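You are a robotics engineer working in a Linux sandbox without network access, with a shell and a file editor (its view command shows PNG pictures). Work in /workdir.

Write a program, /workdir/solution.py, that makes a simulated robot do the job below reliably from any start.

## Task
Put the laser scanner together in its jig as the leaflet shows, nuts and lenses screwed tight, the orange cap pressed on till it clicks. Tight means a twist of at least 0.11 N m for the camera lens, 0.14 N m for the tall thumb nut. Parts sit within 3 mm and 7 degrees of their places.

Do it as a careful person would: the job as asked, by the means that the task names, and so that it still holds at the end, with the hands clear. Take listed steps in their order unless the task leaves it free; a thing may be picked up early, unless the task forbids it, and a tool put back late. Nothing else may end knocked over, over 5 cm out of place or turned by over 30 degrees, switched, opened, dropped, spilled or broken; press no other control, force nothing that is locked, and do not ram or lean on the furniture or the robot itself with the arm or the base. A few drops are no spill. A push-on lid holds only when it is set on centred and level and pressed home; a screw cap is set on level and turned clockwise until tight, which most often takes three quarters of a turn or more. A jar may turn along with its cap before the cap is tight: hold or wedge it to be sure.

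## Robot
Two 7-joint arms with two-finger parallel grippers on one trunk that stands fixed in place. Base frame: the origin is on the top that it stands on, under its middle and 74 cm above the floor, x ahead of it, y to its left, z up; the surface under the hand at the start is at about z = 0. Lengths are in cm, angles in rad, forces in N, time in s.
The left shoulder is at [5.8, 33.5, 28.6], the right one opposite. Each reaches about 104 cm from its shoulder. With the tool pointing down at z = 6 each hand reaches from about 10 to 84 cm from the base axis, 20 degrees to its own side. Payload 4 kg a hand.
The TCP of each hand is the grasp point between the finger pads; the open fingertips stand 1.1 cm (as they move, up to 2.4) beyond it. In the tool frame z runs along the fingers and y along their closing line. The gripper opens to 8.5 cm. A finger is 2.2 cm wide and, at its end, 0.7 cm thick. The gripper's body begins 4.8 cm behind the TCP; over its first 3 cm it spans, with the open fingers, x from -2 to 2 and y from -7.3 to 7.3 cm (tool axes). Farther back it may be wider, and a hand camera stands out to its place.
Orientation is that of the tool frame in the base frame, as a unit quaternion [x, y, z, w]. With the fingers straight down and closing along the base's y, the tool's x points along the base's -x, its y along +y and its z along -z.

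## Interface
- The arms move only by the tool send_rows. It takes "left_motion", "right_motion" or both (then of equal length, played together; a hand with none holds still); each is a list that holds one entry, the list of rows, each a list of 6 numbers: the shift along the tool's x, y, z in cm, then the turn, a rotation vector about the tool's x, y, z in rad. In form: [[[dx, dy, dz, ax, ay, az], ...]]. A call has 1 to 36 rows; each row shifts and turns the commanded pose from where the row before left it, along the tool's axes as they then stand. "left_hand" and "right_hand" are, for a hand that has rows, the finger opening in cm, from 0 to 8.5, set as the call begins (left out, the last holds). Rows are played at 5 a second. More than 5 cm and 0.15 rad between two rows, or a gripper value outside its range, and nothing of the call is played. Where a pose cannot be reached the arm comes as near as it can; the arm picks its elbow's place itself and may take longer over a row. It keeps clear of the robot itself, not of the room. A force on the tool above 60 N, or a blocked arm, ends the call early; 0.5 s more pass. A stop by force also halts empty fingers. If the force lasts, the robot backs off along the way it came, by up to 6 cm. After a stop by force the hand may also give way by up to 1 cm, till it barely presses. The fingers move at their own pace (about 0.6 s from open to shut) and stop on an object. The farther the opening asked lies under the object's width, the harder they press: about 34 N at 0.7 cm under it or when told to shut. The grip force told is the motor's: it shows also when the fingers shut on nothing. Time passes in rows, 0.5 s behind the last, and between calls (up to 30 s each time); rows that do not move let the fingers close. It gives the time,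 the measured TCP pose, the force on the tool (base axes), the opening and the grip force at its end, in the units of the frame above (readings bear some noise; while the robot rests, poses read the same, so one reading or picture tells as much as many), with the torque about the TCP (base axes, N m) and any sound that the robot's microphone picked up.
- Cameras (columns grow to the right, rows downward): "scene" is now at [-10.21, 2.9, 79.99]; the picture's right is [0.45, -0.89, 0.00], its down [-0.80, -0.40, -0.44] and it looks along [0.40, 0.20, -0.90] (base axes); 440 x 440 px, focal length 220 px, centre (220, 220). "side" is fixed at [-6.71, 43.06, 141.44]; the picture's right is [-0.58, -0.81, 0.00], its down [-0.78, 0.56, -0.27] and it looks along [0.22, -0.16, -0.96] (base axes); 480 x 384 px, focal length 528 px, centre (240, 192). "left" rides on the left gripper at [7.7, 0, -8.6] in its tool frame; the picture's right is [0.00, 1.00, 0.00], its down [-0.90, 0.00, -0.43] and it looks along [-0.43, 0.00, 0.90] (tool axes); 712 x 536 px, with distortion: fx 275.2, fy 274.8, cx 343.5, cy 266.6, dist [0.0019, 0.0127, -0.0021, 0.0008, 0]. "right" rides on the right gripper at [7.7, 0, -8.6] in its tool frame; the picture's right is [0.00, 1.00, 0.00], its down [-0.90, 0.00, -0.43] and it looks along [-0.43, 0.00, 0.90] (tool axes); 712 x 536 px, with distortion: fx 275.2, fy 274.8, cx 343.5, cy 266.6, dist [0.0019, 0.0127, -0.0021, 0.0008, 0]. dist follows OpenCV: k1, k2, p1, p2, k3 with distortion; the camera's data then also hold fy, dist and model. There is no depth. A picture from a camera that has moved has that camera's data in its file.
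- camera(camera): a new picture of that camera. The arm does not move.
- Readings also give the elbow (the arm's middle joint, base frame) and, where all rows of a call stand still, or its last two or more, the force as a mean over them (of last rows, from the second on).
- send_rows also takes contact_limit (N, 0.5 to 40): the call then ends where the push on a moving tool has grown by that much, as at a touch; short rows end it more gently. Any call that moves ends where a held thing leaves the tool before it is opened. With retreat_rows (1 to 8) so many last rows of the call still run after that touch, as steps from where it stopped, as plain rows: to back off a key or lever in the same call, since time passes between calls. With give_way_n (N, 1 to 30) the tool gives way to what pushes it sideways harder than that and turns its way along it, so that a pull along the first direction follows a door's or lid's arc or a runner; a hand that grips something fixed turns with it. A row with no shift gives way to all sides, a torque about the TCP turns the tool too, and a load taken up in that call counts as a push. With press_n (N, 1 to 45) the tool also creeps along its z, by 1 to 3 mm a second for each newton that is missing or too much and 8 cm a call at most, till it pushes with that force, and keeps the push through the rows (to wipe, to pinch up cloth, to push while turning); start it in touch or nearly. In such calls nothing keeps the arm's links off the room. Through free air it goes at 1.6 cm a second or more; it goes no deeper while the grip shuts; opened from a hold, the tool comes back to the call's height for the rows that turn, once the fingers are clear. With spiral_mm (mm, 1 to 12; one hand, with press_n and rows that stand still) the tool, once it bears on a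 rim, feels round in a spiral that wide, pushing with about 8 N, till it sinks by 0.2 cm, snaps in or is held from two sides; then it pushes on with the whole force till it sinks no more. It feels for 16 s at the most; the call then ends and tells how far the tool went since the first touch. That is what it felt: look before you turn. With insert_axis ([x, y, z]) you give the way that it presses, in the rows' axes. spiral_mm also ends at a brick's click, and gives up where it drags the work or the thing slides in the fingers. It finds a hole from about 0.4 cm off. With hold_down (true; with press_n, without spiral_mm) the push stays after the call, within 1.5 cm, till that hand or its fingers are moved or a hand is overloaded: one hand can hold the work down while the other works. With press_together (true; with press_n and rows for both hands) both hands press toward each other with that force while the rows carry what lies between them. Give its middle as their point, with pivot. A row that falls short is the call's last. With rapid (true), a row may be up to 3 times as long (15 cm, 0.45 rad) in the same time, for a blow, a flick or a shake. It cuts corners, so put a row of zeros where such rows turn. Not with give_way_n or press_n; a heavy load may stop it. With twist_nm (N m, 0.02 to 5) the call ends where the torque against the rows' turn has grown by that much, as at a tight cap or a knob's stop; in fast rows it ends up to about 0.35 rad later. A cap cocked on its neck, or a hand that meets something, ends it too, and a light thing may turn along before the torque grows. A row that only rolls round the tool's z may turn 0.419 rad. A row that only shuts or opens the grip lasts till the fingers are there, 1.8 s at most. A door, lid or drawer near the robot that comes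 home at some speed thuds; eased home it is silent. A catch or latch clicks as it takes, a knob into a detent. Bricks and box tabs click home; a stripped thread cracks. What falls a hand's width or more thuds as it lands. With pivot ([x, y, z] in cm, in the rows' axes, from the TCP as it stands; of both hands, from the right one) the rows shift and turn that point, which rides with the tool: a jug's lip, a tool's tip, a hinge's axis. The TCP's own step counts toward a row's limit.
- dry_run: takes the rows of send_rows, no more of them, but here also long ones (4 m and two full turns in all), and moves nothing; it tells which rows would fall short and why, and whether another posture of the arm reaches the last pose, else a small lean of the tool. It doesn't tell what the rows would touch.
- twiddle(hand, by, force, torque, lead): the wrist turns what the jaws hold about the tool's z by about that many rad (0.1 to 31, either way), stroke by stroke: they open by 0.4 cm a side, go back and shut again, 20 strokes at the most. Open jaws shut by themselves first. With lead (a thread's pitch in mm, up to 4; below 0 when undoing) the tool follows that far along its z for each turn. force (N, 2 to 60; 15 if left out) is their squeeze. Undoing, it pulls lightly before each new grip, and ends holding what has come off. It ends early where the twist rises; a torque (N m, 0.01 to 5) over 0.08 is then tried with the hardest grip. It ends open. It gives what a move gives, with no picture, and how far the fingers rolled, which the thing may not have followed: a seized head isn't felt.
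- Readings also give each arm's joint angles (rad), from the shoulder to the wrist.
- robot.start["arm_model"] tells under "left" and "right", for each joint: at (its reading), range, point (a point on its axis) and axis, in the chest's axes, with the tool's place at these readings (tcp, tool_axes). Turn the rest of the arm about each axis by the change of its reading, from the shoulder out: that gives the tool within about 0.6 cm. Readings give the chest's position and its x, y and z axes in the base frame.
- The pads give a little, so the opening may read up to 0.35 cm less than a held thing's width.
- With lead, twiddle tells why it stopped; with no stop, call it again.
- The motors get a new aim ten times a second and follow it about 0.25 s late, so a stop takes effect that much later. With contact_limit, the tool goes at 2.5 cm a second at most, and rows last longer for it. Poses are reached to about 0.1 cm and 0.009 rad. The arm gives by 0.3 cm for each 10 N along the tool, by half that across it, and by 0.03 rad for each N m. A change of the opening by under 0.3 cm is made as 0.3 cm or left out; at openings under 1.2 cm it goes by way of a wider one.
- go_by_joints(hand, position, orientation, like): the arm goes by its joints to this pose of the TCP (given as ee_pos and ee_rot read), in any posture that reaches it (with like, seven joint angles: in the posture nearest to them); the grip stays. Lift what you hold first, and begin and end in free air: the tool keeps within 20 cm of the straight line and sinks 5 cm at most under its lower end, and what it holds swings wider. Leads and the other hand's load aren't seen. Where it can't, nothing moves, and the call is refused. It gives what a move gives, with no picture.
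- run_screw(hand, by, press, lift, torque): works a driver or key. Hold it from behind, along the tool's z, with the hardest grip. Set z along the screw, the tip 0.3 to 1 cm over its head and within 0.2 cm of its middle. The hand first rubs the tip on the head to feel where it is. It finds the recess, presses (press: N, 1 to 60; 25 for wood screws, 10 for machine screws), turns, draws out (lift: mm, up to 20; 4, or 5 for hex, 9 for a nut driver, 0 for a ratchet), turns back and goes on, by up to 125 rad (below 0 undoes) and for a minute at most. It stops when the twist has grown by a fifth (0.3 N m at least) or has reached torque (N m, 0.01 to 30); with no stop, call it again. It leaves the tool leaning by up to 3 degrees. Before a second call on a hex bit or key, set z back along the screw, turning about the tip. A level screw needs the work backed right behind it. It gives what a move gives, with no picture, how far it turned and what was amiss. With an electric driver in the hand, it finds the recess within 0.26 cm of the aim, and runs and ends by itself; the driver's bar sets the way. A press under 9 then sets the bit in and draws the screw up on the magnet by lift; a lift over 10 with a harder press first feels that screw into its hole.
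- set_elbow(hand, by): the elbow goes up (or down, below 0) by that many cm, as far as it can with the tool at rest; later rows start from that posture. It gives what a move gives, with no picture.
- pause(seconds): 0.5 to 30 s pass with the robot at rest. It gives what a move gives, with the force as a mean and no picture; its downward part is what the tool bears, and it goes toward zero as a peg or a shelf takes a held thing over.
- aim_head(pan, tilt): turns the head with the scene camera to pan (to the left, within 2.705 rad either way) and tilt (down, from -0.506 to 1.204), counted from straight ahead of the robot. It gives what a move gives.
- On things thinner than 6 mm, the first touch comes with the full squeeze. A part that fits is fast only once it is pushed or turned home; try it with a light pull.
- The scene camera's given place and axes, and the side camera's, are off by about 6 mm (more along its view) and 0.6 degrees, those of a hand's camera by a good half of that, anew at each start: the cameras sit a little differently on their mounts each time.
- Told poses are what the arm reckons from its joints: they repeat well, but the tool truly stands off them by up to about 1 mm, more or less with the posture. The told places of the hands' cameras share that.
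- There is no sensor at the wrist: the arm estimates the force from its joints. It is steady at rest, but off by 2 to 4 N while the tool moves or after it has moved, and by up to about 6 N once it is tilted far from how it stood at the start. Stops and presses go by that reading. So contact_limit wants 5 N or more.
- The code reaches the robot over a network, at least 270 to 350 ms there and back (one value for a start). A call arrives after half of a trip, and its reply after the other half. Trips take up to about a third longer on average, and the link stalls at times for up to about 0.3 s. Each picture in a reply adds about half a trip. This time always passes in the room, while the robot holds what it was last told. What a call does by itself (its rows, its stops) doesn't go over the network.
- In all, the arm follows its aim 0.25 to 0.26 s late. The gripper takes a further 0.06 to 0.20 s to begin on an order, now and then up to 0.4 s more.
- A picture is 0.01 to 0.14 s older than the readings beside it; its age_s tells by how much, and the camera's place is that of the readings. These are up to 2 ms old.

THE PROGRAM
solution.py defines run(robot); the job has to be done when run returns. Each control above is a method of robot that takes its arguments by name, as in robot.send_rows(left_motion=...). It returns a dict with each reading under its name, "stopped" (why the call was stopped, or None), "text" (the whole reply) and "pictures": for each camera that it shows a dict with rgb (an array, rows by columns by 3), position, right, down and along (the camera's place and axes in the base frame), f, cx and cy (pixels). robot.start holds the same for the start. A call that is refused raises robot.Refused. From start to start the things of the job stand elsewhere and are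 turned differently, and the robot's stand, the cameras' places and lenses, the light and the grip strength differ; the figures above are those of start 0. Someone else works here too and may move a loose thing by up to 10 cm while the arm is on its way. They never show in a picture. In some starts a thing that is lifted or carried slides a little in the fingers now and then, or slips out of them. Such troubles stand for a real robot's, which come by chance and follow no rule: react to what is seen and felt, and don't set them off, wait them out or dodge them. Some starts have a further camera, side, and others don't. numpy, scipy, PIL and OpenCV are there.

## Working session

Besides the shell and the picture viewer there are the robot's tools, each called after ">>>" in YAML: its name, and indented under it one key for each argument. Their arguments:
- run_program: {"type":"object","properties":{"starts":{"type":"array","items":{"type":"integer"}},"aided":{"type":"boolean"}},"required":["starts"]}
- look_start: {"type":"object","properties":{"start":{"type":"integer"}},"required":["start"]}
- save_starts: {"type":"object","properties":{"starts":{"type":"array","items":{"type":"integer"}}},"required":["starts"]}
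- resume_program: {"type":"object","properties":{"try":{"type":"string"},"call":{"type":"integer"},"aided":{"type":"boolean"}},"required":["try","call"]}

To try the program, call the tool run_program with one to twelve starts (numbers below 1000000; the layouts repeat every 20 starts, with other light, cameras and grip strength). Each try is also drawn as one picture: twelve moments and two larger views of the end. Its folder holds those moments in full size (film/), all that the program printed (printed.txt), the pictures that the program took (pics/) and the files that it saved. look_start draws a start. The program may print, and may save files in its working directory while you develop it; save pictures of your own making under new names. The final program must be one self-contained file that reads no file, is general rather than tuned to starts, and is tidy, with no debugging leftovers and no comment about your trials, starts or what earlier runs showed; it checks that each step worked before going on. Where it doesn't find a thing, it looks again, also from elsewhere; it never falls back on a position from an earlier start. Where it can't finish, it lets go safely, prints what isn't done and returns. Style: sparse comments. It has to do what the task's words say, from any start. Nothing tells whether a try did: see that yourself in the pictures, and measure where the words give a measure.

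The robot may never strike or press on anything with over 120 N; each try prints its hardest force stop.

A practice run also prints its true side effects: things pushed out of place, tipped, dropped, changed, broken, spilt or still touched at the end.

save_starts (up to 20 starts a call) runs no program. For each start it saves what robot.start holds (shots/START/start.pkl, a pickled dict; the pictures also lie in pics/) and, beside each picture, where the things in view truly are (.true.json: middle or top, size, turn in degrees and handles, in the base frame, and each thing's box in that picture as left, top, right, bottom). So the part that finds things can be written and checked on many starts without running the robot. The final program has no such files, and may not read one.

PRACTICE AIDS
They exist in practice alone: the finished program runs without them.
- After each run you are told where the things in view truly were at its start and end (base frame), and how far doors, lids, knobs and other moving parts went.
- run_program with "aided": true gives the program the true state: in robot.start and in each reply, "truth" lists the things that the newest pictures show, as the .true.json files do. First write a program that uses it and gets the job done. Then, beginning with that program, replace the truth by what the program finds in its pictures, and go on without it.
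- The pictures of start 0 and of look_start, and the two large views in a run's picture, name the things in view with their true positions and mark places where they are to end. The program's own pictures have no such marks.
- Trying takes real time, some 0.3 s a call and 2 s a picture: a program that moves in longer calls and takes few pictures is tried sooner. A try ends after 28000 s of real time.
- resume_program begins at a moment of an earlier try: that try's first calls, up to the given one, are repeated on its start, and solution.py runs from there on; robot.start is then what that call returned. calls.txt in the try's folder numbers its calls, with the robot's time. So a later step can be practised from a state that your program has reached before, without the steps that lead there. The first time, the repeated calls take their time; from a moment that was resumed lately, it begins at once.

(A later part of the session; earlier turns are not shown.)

```bash
cd /workdir; cat src/f_room.py; grep -n "THREADS" -B2 -A6 src/d_parts.py | head -60
```

```text
# ---------------------------------------------------------------- the room

BALL = sphere(30)
MAST = np.array([[-1.0, 0, 0], [-10, 0, 80]])
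PILLARS = {side: shoulder(side) * np.array([[1, 1, 0], [1, 1, 1]]) for side in SIDES}
LEAFLET_WIDTH, LEAFLET_DEPTH, LEAFLET_HEIGHT, LEAFLET_LEAN = 42, 19.3, 26.5, 13.5


def to_segment(points, ends):
    way = ends[1] - ends[0]
    return norm(points - ends[0] - np.clip((points - ends[0]) @ way / (way @ way), 0, 1)[..., None] * way)


def hide_rod(view, ends, radius):
    view.hide(np.concatenate([end + radius * BALL for end in ends]))


class Room:
    """The table and the leaflet, from where the green mat shows. Walls stand at the far and the left edge."""
    XS, YS = np.arange(-15, 95), np.arange(-85, 115)

    def __init__(self, views):
        ground = column(np.transpose(grid(self.XS, self.YS)), 0).reshape(len(self.XS), -1, 3)
        seen = green = 0
        for view in views:
            index = view.index(view.project(ground))
            shown = view.clear[index] > 0
            seen, green = seen + shown, green + (shown & (ODDS[:2, view.codes[index]].max(0) > 0.4))
        self.bare = green > 0.6 * seen
        mat = cv2.morphologyEx(np.uint8(green > 0.15 * seen), cv2.MORPH_OPEN, np.ones((3, 3)))
        rows, columns = self.XS[mat.sum(1) > 20], self.YS[mat.sum(0) > 12]
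        if len(rows) < 30 or len(columns) < 30:
            raise Setback("the table is not to be seen")
        self.far, self.right, self.left = rows.max(), columns.min(), columns.max()

        covered = np.float32(np.where(mat, -1, seen > 0) * (self.YS >= self.right) * (self.YS <= self.left))
        pattern = np.pad(np.ones((7, LEAFLET_WIDTH + 1), np.float32), ((3, 0), (5, 5)), constant_values=-1)
        fit = cv2.filter2D(covered, -1, pattern, anchor=(pattern.shape[1] // 2, 3))
        fit[np.abs(self.XS - (self.far - LEAFLET_DEPTH - 1)) > 4] = -np.inf
        i, j = np.unravel_index(fit.argmax(), fit.shape)
        self.leaflet = np.array([self.XS[i] - 0.5, self.YS[j], 0])

    def mask(self, view):
        """Leave only the table in a view."""
        levels = [grid([-2.0, self.far - inset], [self.right + inset, self.left - inset], [z]) for z, inset in ((0, 2), (9, 14))]
        view.clear &= view.silhouette(np.hstack(levels).T)
        side = [(-0.5, 0), (LEAFLET_DEPTH + 1, 0), (LEAFLET_LEAN, LEAFLET_HEIGHT + 1)]
        view.hide(self.leaflet + [(x, b * (LEAFLET_WIDTH / 2 + 1), z) for x, z in side for b in BOTH])
        return view

    def is_bare(self, points):
        i, j = (np.clip(np.round(points[..., k] - axis[0]), 0, len(axis) - 1).astype(int) for k, axis in enumerate((self.XS, self.YS)))
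        return self.bare[i, j]

    def distance(self, points):
        """How far points are from the walls, the shelf over the table, the leaflet, and the mast with all behind it."""
        x, y, z = np.moveaxis(points, -1, 0)
        ahead, aside = self.leaflet[0] - x, np.abs(y - self.leaflet[1])
        face = (ahead * LEAFLET_HEIGHT + z * LEAFLET_LEAN) / np.hypot(LEAFLET_HEIGHT, LEAFLET_LEAN)
        leaflet = np.maximum(np.maximum(face, z - LEAFLET_HEIGHT), aside - LEAFLET_WIDTH / 2)
        shelf = np.maximum(self.far - 33 - x, 0.9 * (60 - z + 0.45 * (self.far - x)))
        mast = np.hypot(np.maximum(x - np.interp(z, MAST[:, 2], MAST[:, 0]), 0), y) - 5
        return np.min([self.far - 3 - x, self.left - 1.5 - y, leaflet, shelf, mast], 0)


# ---------------------------------------------------------------- moving the arms

def hand_balls(width):
    """Balls in the tool frame that cover the gripper: x, y, z and radius."""
    fingers = [(0, b * (width / 2 + 0.5), fingertip(width) - z, r) for b in BOTH for z, r in ((0.7, 1.3), (3.0, 1.8))]
    wide = [(x, b * y, z, r) for b in BOTH for x, y, z, r in ((0, 4.8, -5.5, 2.6), (5.8, 2.7, -14.8, 2.8))]
    return np.array(fingers + wide + [(0, 0, -10, 4.3), (8.1, 0, -9.9, 2.8), (-4.4, 0, -9.8, 2.6)])


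@functools.lru_cache(None)
def hand_points(width):
    """Points on the fingers' ends, and coarser ones on the rest of the gripper."""
    fine, coarse = [], []
    for number, (x0, x1, corners) in enumerate(gripper_pieces(width)):
        points, spacing = (fine, 0.45) if number in (0, 1, 4, 5) else (coarse, 1.1)
        for a, b in zip(corners, np.roll(corners, 1, 0)):
            for y, z in np.linspace(a, b, int(norm(b - a) / spacing) + 1, endpoint=False):
                points += [(x, y, z) for x in np.linspace(x0, x1, int((x1 - x0) / spacing) + 2)]
    fine = np.array(fine)
    return fine[fine[:, 2] > fingertip(width) - 3], np.array(coarse)


class Arm:
    """One arm. pose is that of its tool as the pictures have it; its readings fall short of that by bias."""
    GUARD = 20

    def __init__(self, robot, side):
        self.robot, self.side, self.mount, self.bias = robot, side, MOUNT.copy(), np.zeros(3)
        self.held = self.grip = self.parking = None
        self.stopped, self.heard, self.is_parked, self.failed = "", "", False, []
        self.told, self.q, self.width = self.readings(robot.start)
        self.pose = self.aim = self.told

    def readings(self, reply):
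        turned, place, q, width = (reply[f"{self.side}_{name}"] for name in ("ee_rot", "ee_pos", "joint angles", "width"))
        return pose(Rotation.from_quat(turned).as_matrix(), place), np.array(q), width

    def correct(self, T):
        self.pose, self.bias = T, (T - self.told)[:3, 3]

    def is_at(self, goal, leeway=0.45):
        distance, angle = gap(self.pose, goal)
        return not self.stopped and distance < leeway and angle < 0.035

    def call(self, control, goal=None, **arguments):
        """Run a control. The goal, where the readings bear it out, is known more finely than they are."""
        try:
            reply = getattr(self.robot, control)(**arguments)
        except self.robot.Refused as refusal:
            raise Refusal(f"the {self.side} arm refused: {refusal}") from None
        self.told, self.q, self.width = self.readings(reply)
        self.heard += "".join(text for text in reply["text"].splitlines() if text.startswith("heard"))
        self.stopped = reply["stopped"] or ""
        self.pose = shift(*self.bias) @ self.told
        if goal is not None and self.is_at(goal, 0.2):
            self.pose = goal
        if self.held and ("left the" in self.stopped or self.width < self.grip.width / 2 - 0.3):
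            raise Slip(f"the {self.held.kind.name} slipped out")
        return reply

    def rows(self, rows, goal=None, **options):
        return self.call("send_rows", goal, **{self.side + "_motion": [rows.tolist()]}, **options)

    def move(self, target, step=3.0, touch=None):
        """Go straight to the target. With touch, stop at that force and tell whether it got there."""
        limit = touch or self.GUARD * int(target[2, 3] < self.pose[2, 3] - 0.3)
        for _ in range(2):
            path = np.r_[[self.pose], line(self.pose, target, max(step, gap(self.pose, target)[0] / 35))]
            steps = inv(path[:-1]) @ path[1:]
            self.rows(np.c_[steps[:, :3, 3], rotvec(steps)], target, **({"contact_limit": limit} if limit else {}))
            if self.stopped or self.is_at(target, 0.2):
                break
            limit = limit or self.GUARD
        if not touch and not self.is_at(target):
            raise Setback(f"the {self.side} arm fell short: {self.stopped}")
        return self.is_at(target)

    def swing(self, posture, target, whole=True):
        """Go by the joints. If that is refused, go the same way in short legs, by rows where need be."""
        try:
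            self.call("go_by_joints", target, hand=self.side, position=(target[:3, 3] - self.bias).tolist(),
                      orientation=Rotation.from_matrix(target[:3, :3]).as_quat().tolist(), like=posture.tolist())
        except Refusal:
            if not whole:
                return self.move(target)
            for q in np.linspace(self.q, posture, int(np.abs(posture - self.q).max() / 0.25) + 2)[1:-1]:
                self.swing(q, forward(self.side, q)[7], False)
            self.swing(posture, target, False)
        if not self.is_at(target):
            raise Setback(f"the {self.side} arm fell short: {self.stopped}")

    def set_jaws(self, opening):
        self.rows(np.zeros((2, 6)), self.pose, **{self.side + "_hand": float(min(opening, 8.5))})

    def press(self, force, **options):
        """Push straight down."""
        down = (-self.pose[2, :3]).tolist()
        self.rows(np.zeros((7, 6)), press_n=force, **({"insert_axis": down} if down[2] < 0.995 else {}), **options)

    def twiddle(self, by, torque, pitch):
        """Turn what is between the jaws along its thread. Returns how far the fingers rolled."""
        reply = self.call("twiddle", hand=self.side, by=by, force=15, torque=torque, lead=float(np.copysign(10 * pitch, by)))
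        return abs(reply.get("fingers rolled", 0))

    def balls(self, stance=None):
        """Balls that cover the arm, as it is or in another stance."""
        tool, q = stance or (self.pose, self.q)
        hand = hand_balls(8.5)
        return np.r_[column(limbs(self.side, q), 5.0), column(apply(tool, hand[:, :3]), hand[:, 3])]

    def hide(self, view, own):
        joints = forward(self.side, self.q)[[1, 3, 5, 7], :3, 3]
        for ends, radius in zip([PILLARS[self.side], *zip(joints, joints[1:])], (6, 6.5) if own else (6, 6.5, 6.5, 10)):
            hide_rod(view, ends, radius)
```

```bash
cd /workdir; grep -E "twiddle" runs/021_start122/log.txt | cut -c1-60,105-420; grep -n "THREADS =" -A3 src/*.py
```

```text
[545 t1206 c134]     . twiddle right {'by': 3, 'force': 15,  9.2 ] F [-4.1  1.4  1.2] w 3.31 g 0.0  fingers rolled: 3.002 | strokes: 2
[547 t1264 c134]     . twiddle right {'by': 13, 'force': 15,  9.3 ] F [-5.2  3.3  0.2] w 3.31 g 0.1  fingers rolled: 13.003 | strokes: 5
[549 t1332 c134]     . twiddle right {'by': 13, 'force': 15,  9.12] F [-2.4  2.5 -0.2] w 3.31 g 0.1  fingers rolled: 13.003 | strokes: 6
[551 t1396 c134]     . twiddle right {'by': 13, 'force': 15,  8.81] F [-3.4  2.6 -0.9] w 3.4 g 0.1  fingers rolled: 12.217 | strokes: 7
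[553 t1464 c135]     . twiddle right {'by': 13, 'force': 15,  8.83] F [-3.   2.4  0.8] w 3.31 g 0.1  fingers rolled: 12.566 | strokes: 6
[555 t1550 c135]     . twiddle right {'by': 13, 'force': 15,  8.63] F [-4.5  1.6 -0.1] w 3.4 g 0.1  fingers rolled: 12.584 | strokes: 7
[557 t1594 c135]     . twiddle right {'by': 13, 'force': 15,  8.69] F [-3.7  3.9 -0.1] w 3.29 g 0.0 STOP the twist at the wrist rose to the torque asked for fingers rolled: 5.061 | strokes: 4 | stopped: the twist at the wrist rose to the torque asked for
[559 t1656 c135]     . twiddle right {'by': 13, 'force': 15,  8.79] F [-2.9  2.6  1.6] w 3.36 g 0.0  fingers rolled: 9.879 | strokes: 5
[562 t1718 c135]     . twiddle right {'by': -13, 'force': 157  8.92] F [-3.6  2.7  0. ] w 3.31 g 0.0  fingers rolled: -13.003 | strokes: 5
[564 t1788 c135]     . twiddle right {'by': -13, 'force': 157  9.04] F [-3.9  1.   1.2] w 3.4 g 0.0  fingers rolled: -13.003 | strokes: 5
[566 t1857 c135]     . twiddle right {'by': -13, 'force': 158  9.35] F [-3.3  1.9  1.1] w 3.29 g 0.1  fingers rolled: -13.003 | strokes: 5
[568 t1924 c135]     . twiddle right {'by': -11.256482457436} p [24.99 23.37  9.58] F [-2.2  2.4  0.8] w 3.24 g 0.1  fingers rolled: -11.257 | strokes: 5
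src/g_plan.py:72:THREADS = {"nut": Thread(0.7, 0.1, 0.26, 1.25), "lens": Thread(0.35, 0.125, 0.24, 2.1)}
src/g_plan.py-73-
src/g_plan.py-74-Move = namedtuple("Move", "cost arm grip hold pick play outcome")
src/g_plan.py-75-Stance = namedtuple("Stance", "tool q")
```

```bash
cd /workdir; for d in runs/02[01]_start*; do echo $d $(awk '/\] +screw/{if(s)printf "%s ; ", s; s=""} /twiddle/{match($0,/fingers rolled: -?[0-9.]+/); r=substr($0,RSTART+16,RLENGTH-16); s=s sprintf("%.1f%s ", r, ($0~/STOP/)?"*":"")} END{print s}' $d/log.txt); done | sed 's/13.0 /+/g; s/runs.//' | cut -c1-260
```

```text
020_start1010 3.0 ++9.0* 0.0* ; 3.0 ++8.9* 0.0* ; 3.0 +3.0* 0.2* ; 3.0 +2.8* 0.2*
020_start1011 3.0 ++8.7* 2.0* ; 3.0 ++9.1* 9.8* ; 3.0 +2.6* 0.2* ; 3.0 +2.5* 0.1*
020_start1012 3.0 ++9.8* 2.9* ; 3.0 ++++3.4* 6.8* ; 3.0 +3.0* 0.2* ; 3.0 +3.0* 0.2*
020_start1013 3.0 ++10.1 0.5* 0.5* ; 3.0 ++9.0* 2.0* ; 3.0 +2.7* 0.0* ; 3.0 +3.0* 0.0*
020_start1014 3.0 ++8.9* 0.0* ; 3.0 ++8.7* 0.0* ; 3.0 +2.9* 0.1* ; 3.0 +2.7* 0.0*
020_start1015 3.0 ++8.6* 0.5* ; 3.0 ++8.9* 0.4* ; 3.0 +2.5* 0.2* ; 3.0 +3.1* 0.0*
020_start1016 3.0 ++8.8* 0.5* ; 3.0 ++9.3* 0.5* ; 3.0 +2.5* 0.1* ; 3.0 +2.7* 0.1*
020_start1017 3.0 ++8.9* 0.0* ; 3.0 ++8.6* 0.0* ; 3.0 +2.7* 0.1* ; 3.0 +2.9* 0.0*
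020_start1018 3.0 ++8.7* 0.0* ; 3.0 ++8.4* 0.0* ; 3.0 +3.0* 0.0* ; 3.0 +2.7* 0.0*
020_start1019 3.0 ++8.4* 0.0* ; 3.0 ++9.3* 0.0* ; 3.0 +2.3* 0.0* ; 3.0 +2.8* 0.0*
021_start122 3.0 ++12.2 12.6 12.6 5.1* 9.9 -+-+-+-11.3
021_start124 3.0 ++8.9* 0.0* ; 3.0 ++9.0* 0.0* ; 3.0 0.7 0.7 -8.6* ; 3.0 +2.8* 0.0* ; 3.0 +2.6* 0.0*
021_start126 3.0 ++9.0* 0.0* ; 3.0 ++8.9* 0.5* ; 3.0 +2.8* 0.2* ; 3.0 +2.7* 0.2*
021_start127 3.0 ++8.6* 0.0* ; 3.0 ++8.7* 0.0* ; 3.0 +2.9* 0.0* ; 3.0 +3.0* 0.1*
021_start128 3.0 0.7 0.7 -5.4* -3.3* ; 3.0 ++8.6* 0.0* ; 3.0 ++8.9* 0.0* ; 3.0 +3.0* 0.0* ; 3.0 +3.0* 0.0*
021_start129 3.0 ++8.7* 0.0* ; 3.0 ++9.0* 0.0* ; 3.0 +2.9* 0.1* ; 3.0 +3.0* 0.0*
021_start130 3.0 ++8.7* 0.0* ; 3.0 ++9.3* 0.0* ; 3.0 +2.9* 0.0* ; 3.0 +2.7* 0.0*
021_start132 3.0 ++8.2* 0.0* ; 3.0 ++8.4* 0.0* ; 3.0 0.7 0.7 -5.4* -2.3* ; 3.0 +3.1* 0.1* ; 3.0 +2.7* 0.0*
021_start134 3.0 ++8.4* 0.0* ; 3.0 ++9.1* 0.0* ; 3.0 +3.0* 0.0* ; 3.0 +2.5* 0.2*
021_start139 3.0 ++8.6* 0.0* ; 3.0 ++8.8* 0.9* ; 3.0 +2.9* 0.0* ; 3.0 +3.0* 0.1*
```

```bash
cd /workdir; grep -hE "twiddle.*'by': -" runs/021_start1{24,28,32}/log.txt runs/01[78]_*/log.txt | sed -e "s/'//g" -e 's/  */ /g' | cut -c1-330; for s in 1011 1012 1013; do grep -h "twiddle" runs/020_start$s/log.txt | sed -e "s/'//g" -e 's/  */ /g' -e 's/the twist at the wrist rose to the torque asked for/TQ/g' -e 's/{by.*torque/tq/' | cut -c1-200 | head -14 | grep -v "13.00"; echo; done
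```

```text
[736 t1917 c143] . twiddle left {by: -10.685185307179587, force: 15, torque: 1.0, lead: -1.25} p [30.91 13.86 10.86] F [ 3.2 2.2 -1.2] w 2.72 g 43.5 STOP it has come off its thread and is still held fingers rolled: -8.552 | strokes: 3 | stopped: it has come off its thread and is still held
[443 t1014 c121] . twiddle left {by: -10.685185307179587, force: 15, torque: 1.0, lead: -1.0} p [28.5 22.89 9.96] F [ 0.7 0.8 -2.3] w 2.13 g 42.9 STOP it has come off its thread and is still held fingers rolled: -5.411 | strokes: 2 | stopped: it has come off its thread and is still held
[445 t1026 c121] . twiddle left {by: -5.274185307179587, force: 15, torque: 1.0, lead: -1.0} p [28.52 22.96 9.94] F [-0.4 -0.5 -1.5] w 2.13 g 42.8 STOP it has come off its thread and is still held fingers rolled: -3.316 | strokes: 2 | stopped: it has come off its thread and is still held
[829 t2178 c156] . twiddle left {by: -10.685185307179587, force: 15, torque: 1.0, lead: -1.25} p [35.39 30.89 11.11] F [-2.9 0. -0.9] w 2.73 g 32.8 STOP it has come off its thread and is still held fingers rolled: -5.411 | strokes: 2 | stopped: it has come off its thread and is still held
[831 t2214 c156] . twiddle left {by: -5.274185307179587, force: 15, torque: 1.0, lead: -1.25} p [35.3 31.35 10.6 ] F [-2.6 1.2 -0.5] w 4.03 g 0.0 STOP it turns too hard, or the strokes slip, at about 0.69 N m fingers rolled: -2.339 | strokes: 4 | stopped: it turns too hard, or the strokes slip, at about 0.69 N m
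[392 t1102 c124] . twiddle left {by: -13, force: 15, torque: 1.0, lead: -1.0} p [30.88 17.94 9.73] F [ 1.4 -0.2 -2.7] w 3.23 g 0.0 fingers rolled: -13.003 | strokes: 5
[393 t1170 c124] . twiddle left {by: -13, force: 15, torque: 1.0, lead: -1.0} p [30.92 17.88 9.91] F [-1.1 0.2 -0.3] w 3.23 g 0.1 fingers rolled: -13.003 | strokes: 6
[394 t1235 c124] . twiddle left {by: -13, force: 15, torque: 1.0, lead: -1.0} p [30.86 17.97 10.54] F [0.6 1.2 0.1] w 2.13 g 43.7 STOP it has come off its thread and is still held fingers rolled: -13.003 | strokes: 5 | stopped: it has come off its thread and is still held
[667 t2012 c153] . twiddle left {by: -13, force: 15, torque: 1.0, lead: -1.25} p [27.25 18.99 10.48] F [-0.4 -2.2 0.3] w 4.12 g 0.1 fingers rolled: -13.003 | strokes: 5
[668 t2042 c153] . twiddle left {by: -13, force: 15, torque: 1.0, lead: -1.25} p [27.28 18.99 11.19] F [ 2. -1.4 -0.7] w 2.72 g 32.3 STOP it has come off its thread and is still held fingers rolled: -7.505 | strokes: 3 | stopped: it has come off its thread and is still held
[699 t2028 c185] . twiddle right {by: -13, force: 15, torque: 1.0, lead: -1.25} p [37.53 7.95 10.47] F [-1.1 -0.4 -1.9] w 4.15 g 0.0 fingers rolled: -13.003 | strokes: 5
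[700 t2108 c186] . twiddle right {by: -13, force: 15, torque: 1.0, lead: -1.25} p [37.69 8.03 10.74] F [-0.7 -0.2 -2.2] w 4.12 g 0.1 fingers rolled: -11.188 | strokes: 7
[701 t2168 c186] . twiddle right {by: -13, force: 15, torque: 1.0, lead: -1.25} p [37.65 7.98 11.39] F [-0.4 0.5 0.1] w 0.0 g 20.9 STOP the grip shut on nothing fingers rolled: -7.191 | strokes: 4 | stopped: the grip shut on nothing
[702 t2170 c186] . twiddle right {by: -13, force: 15, torque: 1.0, lead: -1.25} p [37.66 7.98 11.38] F [-0.1 0.8 -0.5] w 0.0 g 20.6 STOP the jaws are shut, and hold nothing fingers rolled: 0.0 | strokes: 0 | stopped: the jaws are shut, and hold nothing
[703 t2173 c186] . twiddle right {by: -13, force: 15, torque: 1.0, lead: -1.25} p [37.66 7.98 11.38] F [-0.1 0.7 -0.4] w 0.0 g 21.4 STOP the jaws are shut, and hold nothing fingers rolled: 0.0 | strokes: 0 | stopped: the jaws are shut, and hold nothing
[704 t2175 c186] . twiddle right {by: -13, force: 15, torque: 1.0, lead: -1.25} p [37.66 7.98 11.38] F [-0.2 0.8 -0.5] w 0.0 g 20.9 STOP the jaws are shut, and hold nothing fingers rolled: 0.0 | strokes: 0 | stopped: the jaws are shut, and hold nothing
[569 t1285 c125] . twiddle left {by: -10.685185307179587, force: 15, torque: 1.0, lead: -1.0} p [36.13 21.84 10.08] F [-2. -0.2 -2.7] w 2.13 g 29.6 STOP it has come off its thread and is still held fingers rolled: -5.411 | strokes: 2 | stopped: it has come off its thread and is still held
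[571 t1321 c125] . twiddle left {by: -5.274185307179587, force: 15, torque: 1.0, lead: -1.0} p [36.08 21.97 9.75] F [-0.4 -1. 1.1] w 3.25 g 0.0 fingers rolled: -5.271 | strokes: 4
[841 t2280 c178] . twiddle left {by: -10.685185307179587, force: 15, torque: 1.0, lead: -1.25} p [35.27 31.02 10.92] F [-0.9 -1.9 -1. ] w 2.75 g 26.4 STOP it has come off its thread and is still held fingers rolled: -5.411 | strokes: 2 | stopped: it has come off its thread and is still held
[843 t2309 c178] . twiddle left {by: -5.274185307179587, force: 15, torque: 1.0, lead: -1.25} p [35.36 31.18 10.6 ] F [-0.4 -0.8 0. ] w 4.15 g 0.1 fingers rolled: -5.271 | strokes: 3
[351 t777 c93] . twiddle right tq: 0.26, lead: 1.0} p [30.95 3.43 9.12] F [ 0.2 -1.4 1.4] w 3.23 g 0.1 fingers rolled: 3.002 | strokes: 2
[357 t948 c93] . twiddle right tq: 0.26, lead: 1.0} p [30.87 3.37 8.98] F [-0.8 -0.5 0.3] w 3.28 g 0.0 STOP TQ fingers rolled: 8.657 | strokes: 5 | stopped: TQ
[359 t976 c93] . twiddle right tq: 0.26, lead: 1.0} p [30.87 3.43 8.83] F [-0.7 -0.6 0.4] w 3.23 g 0.0 STOP TQ fingers rolled: 1.99 | strokes: 4 | stopped: TQ
[389 t1050 c97] . twiddle left tq: 0.26, lead: 1.0} p [24.78 4.48 8.92] F [1.7 0.7 1.5] w 3.37 g 0.0 fingers rolled: 3.002 | strokes: 2
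[395 t1229 c97] . twiddle left tq: 0.26, lead: 1.0} p [24.77 4.68 8.95] F [1.8 0. 1.4] w 3.23 g 0.0 STOP TQ fingers rolled: 9.093 | strokes: 6 | stopped: TQ
[397 t1301 c97] . twiddle left tq: 0.26, lead: 1.0} p [24.78 4.62 8.91] F [ 1.6 -0.6 -0.4] w 3.28 g 0.0 STOP TQ fingers rolled: 9.809 | strokes: 8 | stopped: TQ
[568 t1663 c115] . twiddle left tq: 0.24, lead: 1.25} p [34.75 2.91 9.95] F [1.4 0.6 1.7] w 4.11 g 0.1 fingers rolled: 3.002 | strokes: 2
[572 t1751 c115] . twiddle left tq: 0.24, lead: 1.25} p [34.9 2.75 9.78] F [1.2 1.3 0.5] w 4.05 g 0.1 STOP TQ fingers rolled: 2.635 | strokes: 3 | stopped: TQ
[574 t1763 c115] . twiddle left tq: 0.24, lead: 1.25} p [34.99 2.79 9.81] F [ 2.2 -2.1 1.1] w 4.16 g 0.1 STOP TQ fingers rolled: 0.157 | strokes: 2 | stopped: TQ

[387 t848 c95] . twiddle left tq: 0.26, lead: 1.0} p [32. 28.77 9.11] F [1.2 1.8 1. ] w 3.28 g 0.0 fingers rolled: 3.002 | strokes: 2
[393 t1034 c95] . twiddle left tq: 0.26, lead: 1.0} p [31.99 28.79 9.02] F [-0.4 2. 1. ] w 3.31 g 0.1 STOP it turns too hard, or the strokes slip, at about 0.24 N m fingers rolled: 9.844 | strokes: 6 
[395 t1065 c95] . twiddle left tq: 0.26, lead: 1.0} p [31.95 28.72 9.05] F [0.1 0.4 1.3] w 3.31 g 0.0 STOP TQ fingers rolled: 2.862 | strokes: 4 | stopped: TQ
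[421 t1136 c98] . twiddle right tq: 0.26, lead: 1.0} p [26.96 25.12 9.59] F [ 0. -0.4 -2.8] w 3.28 g 0.0 fingers rolled: 3.002 | strokes: 3
[431 t1427 c98] . twiddle right tq: 0.26, lead: 1.0} p [26.9 25.24 8.68] F [-2. -0.3 -3.1] w 3.4 g 0.0 STOP it turns too hard, or the strokes slip, at about 0.24 N m fingers rolled: 3.438 | strokes: 4
[433 t1485 c98] . twiddle right tq: 0.26, lead: 1.0} p [26.88 25.27 8.59] F [ 0.4 1.2 -2.2] w 3.31 g 0.1 STOP TQ fingers rolled: 6.754 | strokes: 6 | stopped: TQ
[559 t1737 c113] . twiddle left tq: 0.24, lead: 1.25} p [35.48 31.12 9.77] F [ 0. 1.8 -0.2] w 4.16 g 0.0 fingers rolled: 3.002 | strokes: 2

[347 t762 c93] . twiddle right tq: 0.26, lead: 1.0} p [23.33 2.33 8.97] F [-0.5 0.4 -1.1] w 3.37 g 0.0 fingers rolled: 3.002 | strokes: 2
[353 t942 c94] . twiddle right tq: 0.26, lead: 1.0} p [23.36 2.51 8.77] F [ 2. -0.4 -0.2] w 3.23 g 0.1 fingers rolled: 10.071 | strokes: 6
[355 t965 c94] . twiddle right tq: 0.26, lead: 1.0} p [23.32 2.45 8.88] F [ 1.9 -0.3 0.5] w 3.23 g 0.1 STOP TQ fingers rolled: 0.541 | strokes: 3 | stopped: TQ
[357 t980 c94] . twiddle right tq: 0.26, lead: 1.0} p [23.34 2.48 8.87] F [-0.6 0.3 -0.4] w 3.23 g 0.1 STOP TQ fingers rolled: 0.506 | strokes: 2 | stopped: TQ
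[381 t1028 c97] . twiddle right tq: 0.26, lead: 1.0} p [29.52 1.89 8.93] F [ 0.4 -0.5 0.7] w 3.28 g 0.0 fingers rolled: 3.002 | strokes: 2
[387 t1200 c97] . twiddle right tq: 0.26, lead: 1.0} p [29.53 1.84 8.85] F [1.3 0.3 1.1] w 3.37 g 0.0 STOP TQ fingers rolled: 9.006 | strokes: 5 | stopped: TQ
[389 t1234 c97] . twiddle right tq: 0.26, lead: 1.0} p [29.54 1.86 8.99] F [ 1.4 -1.5 0.5] w 3.23 g 0.0 STOP TQ fingers rolled: 1.99 | strokes: 5 | stopped: TQ
[507 t1467 c111] . twiddle left tq: 0.24, lead: 1.25} p [19.3 2.77 10.12] F [ 1.8 1.4 -3.9] w 4.16 g 0.1 fingers rolled: 3.002 | strokes: 3
[511 t1556 c111] . twiddle left tq: 0.24, lead: 1.25} p [19.31 2.87 9.92] F [ 1.9 1.4 -2.6] w 4.11 g 0.2 STOP TQ fingers rolled: 2.705 | strokes: 4 | stopped: TQ
```

```bash
cd /workdir; for d in runs/02[01]_start*; do echo $d $(grep -o "right_hand': 0.0.* g [0-9.]*\|left_hand': 0.0.* g [0-9.]*" $d/log.txt | awk '{print $NF}' | sort -n | awk '{a[NR]=$1} END{print a[int(NR/2)]}'); done; cat src/g_plan.py | sed -n 1,110p
```

```text
runs/020_start1010 32.7
runs/020_start1011 29.7
runs/020_start1012 19.9
runs/020_start1013 29.7
runs/020_start1014 38.8
runs/020_start1015 30.8
runs/020_start1016 26.6
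runs/020_start1017 38.8
runs/020_start1018 31.6
runs/020_start1019 31.8
runs/021_start122 24.6
runs/021_start124 43.8
runs/021_start126 25.7
runs/021_start127 33.7
runs/021_start128 42.7
runs/021_start129 36.8
runs/021_start130 38.7
runs/021_start132 32.7
runs/021_start134 36.6
runs/021_start139 25.8


# ---------------------------------------------------------------- planning

SHUNNED = 30  # the cost of a last resort


class Grip:
    """The tool poses, in a kind's frame, at which the pads close along the y of the axes on two opposite patches."""

    def __init__(self, name, width, span, z0, z1, axes=np.eye(4)):
        self.kind, self.width, self.axes = KINDS[name], width, axes
        leans = np.arange(-180, 180, 7.5) if self.kind.faces[0] < 1 else np.arange(-45, 46, 7.5)
        lean, across, depth = grid(np.radians(leans), np.arange(-3, 4) * 0.28, np.arange(-0.3, 1.5, 0.13))
        tip, middle = fingertip(width), self.axes @ shift(z=(z0 + z1 - self.kind.shape.height) / 2)
        tools = middle @ turn("y", lean) @ DOWN @ shift(across, 0, depth - tip)

        def on_pad(points):
            x, _, z = np.moveaxis(spread(inv(tools), points), -1, 0)
            return x, z, np.minimum(1.1 - np.abs(x), tip - z)

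        u, v = grid(np.linspace(-span, span, 7 if span else 1), np.linspace(z0 - z1, z1 - z0, 17) / 2)
        x, z, bite = on_pad(apply(middle, np.c_[u, 0 * u, v]))
        extent = np.hypot(*[np.maximum(np.where(bite > 0.1, a, -9).max(1) - np.where(bite > 0.1, a, 9).min(1), 0) for a in (x, z)])
        wider = self.kind.hull[np.abs(self.kind.hull @ self.axes[:3, 1]) > width / 2 + 0.1]
        enough = bite.max(1) > 0.08 if min(2 * span or 1, z1 - z0) < 0.35 else (extent > 0.45) & (bite.max(1) > 0.3)
        good = enough & (on_pad(wider)[2] < -0.2).all(1)
        self.tools, self.lean, self.across = tools[good], lean[good], across[good]
        self.cost = 0.6 / np.maximum(extent[good], 0.2) + 0.3 / bite.max(1)[good] + 0.15 * np.abs(self.across)
        self.cost += SHUNNED * axes[:3, 3].any()
        self.tips = self.tools[:, 2, 3] - tip + self.kind.shape.height / 2
        self.turns = self.kind.alikes if self.kind.spin else turn("z", np.arange(24) * PI / 12)

    def rests(self):
        """The faces that the kind can be set down on with the jaws level, with the holds that allow it and their costs."""
        found = []
        for T in turn("y", np.arange(4) * PI / 2) @ inv(self.axes):
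            face = raised(T, -apply(T, self.kind.skin[:, :3])[:, 2].min())
            tools = face @ self.tools
            cost = self.cost + 3 * self.overhang(tools) + tilt_of(tools @ DOWN) ** 2 + tilt_of(face)
            drop = np.minimum(self.overhang(tools), 0.55 if self.width < 2.5 else 0)
            cost += finger_cost(raised(tools, drop), self.width, self.width + 1.4, FLAT)
            if face[2, 3] < 2.6:
                found.append((face, self.tools[np.isfinite(cost)], cost[np.isfinite(cost)]))
        return found

    def overhang(self, tools):
        """By how much these tool poses have to be raised for the fingertips to clear the table."""
        tips = np.r_[hand_points(self.width)[0], hand_points(self.width + 1.4)[0]]
        return np.maximum(0.15 - spread(tools, tips)[..., 2].min(-1), 0)


def rank(T):
    """0 for upright, 1 for lying and 2 for upside down."""
    return round(tilt_of(T) / (PI / 2))


ENDWISE, TOP_TO_FOOT = turn("z", PI / 2), turn("x", PI / 2)
GRIPS = [
    *[Grip("shell", 5.8, 1.6, 0, 1.33, flat(x, 0, 0, yaw)) for x in (0, 4, -4) for yaw in (0, PI)],
    *[Grip("cover", 5.8, 1.6, 0, 2.2, shift(x)) for x in (0, 4, -4)],
    Grip("card", 0.3, 1.6, 0.8, 2.5), Grip("card", 7.6, 0.15, 1.5, 2.5, ENDWISE), Grip("card", 2.5, 1.6, 1.1, 1.4, TOP_TO_FOOT),
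    Grip("battery", 1.0, 1.6, 0.4, 2.5), Grip("battery", 7.0, 0.5, 0, 2.5, ENDWISE), Grip("battery", 2.5, 1.6, 0.75, 1.75, TOP_TO_FOOT),
    Grip("laser", 1.22, 0, 2.55, 4.2), Grip("laser", 1.8, 0, 0, 2.55), Grip("camera", 3.0, 1.5, 0, 2.55),
    Grip("nut", 2.2, 0, 1.15, 2.3), Grip("ring", 4.2, 0, 0, 0.9), Grip("cap", 2.1, 0, 0, 1.4), Grip("lens", 2.8, 0, 0.82, 3.3),
    *[Grip(name, height, 0.4, height / 2 - 0.4, height / 2 + 0.4, TOP_TO_FOOT)
      for name in ("laser", "camera", "nut", "cap", "lens") for height in [SHAPES[name].height]]]

# Thread length and pitch, the torque to ask for, and how high over the part's foot the fingers sweep clear.
Thread = namedtuple("Thread", "length pitch torque tips")
THREADS = {"nut": Thread(0.7, 0.1, 0.26, 1.25), "lens": Thread(0.35, 0.125, 0.24, 2.1)}

Move = namedtuple("Move", "cost arm grip hold pick play outcome")
Stance = namedtuple("Stance", "tool q")
RELEASE, STANDOFF = 0.8, 6.0
FLAT = Relief([])
SLOPES = [UP] + [UP + slant * turn("z", k * PI / 4)[:3, 0] for slant in (0.4, 1.0) for k in range(8)]


def finger_cost(tools, width, opening, relief):
    """The cost of how near the gripper comes to the things; infinite where it would touch them."""
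    cost, index = np.full(len(tools), np.inf), np.flatnonzero(tools[:, 2, 2] < -0.5)
    (shut, _), (wide, body) = hand_points(width), hand_points(min(opening, 8.5))
    fingers = np.r_[shut, wide]
    for points, margin, least in ((shut[shut[:, 2] > fingertip(width) - 0.01], 0.2, 0.09), (fingers, 0.2, 0.09), (body, 0.6, 0.5)):
        if len(index):
            over = np.concatenate([relief.over(spread(part, points), margin).min(-1)
                                   for part in np.array_split(tools[index], len(index) // 500 + 1)])
            cost[index] = np.where(over > least, 0.06 / np.clip(over, 0.01, 0.4) if points is not body else
                                   cost[index] + 0.5 / np.clip(over, 0.01, 2), np.inf)
            index = index[over > least]
    for margin in (0.4, 0.8) if len(index) else ():
        cost[index] += 0.35 * (relief.over(spread(tools[index], fingers[::3]), margin).min(-1) < 0.05)
    return cost


class Planner:
    """Works out postures, ways and grasps among the things that are known."""

    def __init__(self, arms):
        self.arms, self.room, self.fixed, self.placed, self.loose = arms, None, [], [], []

    def things(self, *without):
        return [thing for thing in self.fixed + self.placed + self.loose if thing not in without]

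    def other(self, arm):
        return next(other for other in self.arms if other is not arm)

    def clearance(self, arm, q, tools, hand, obstacles):
```

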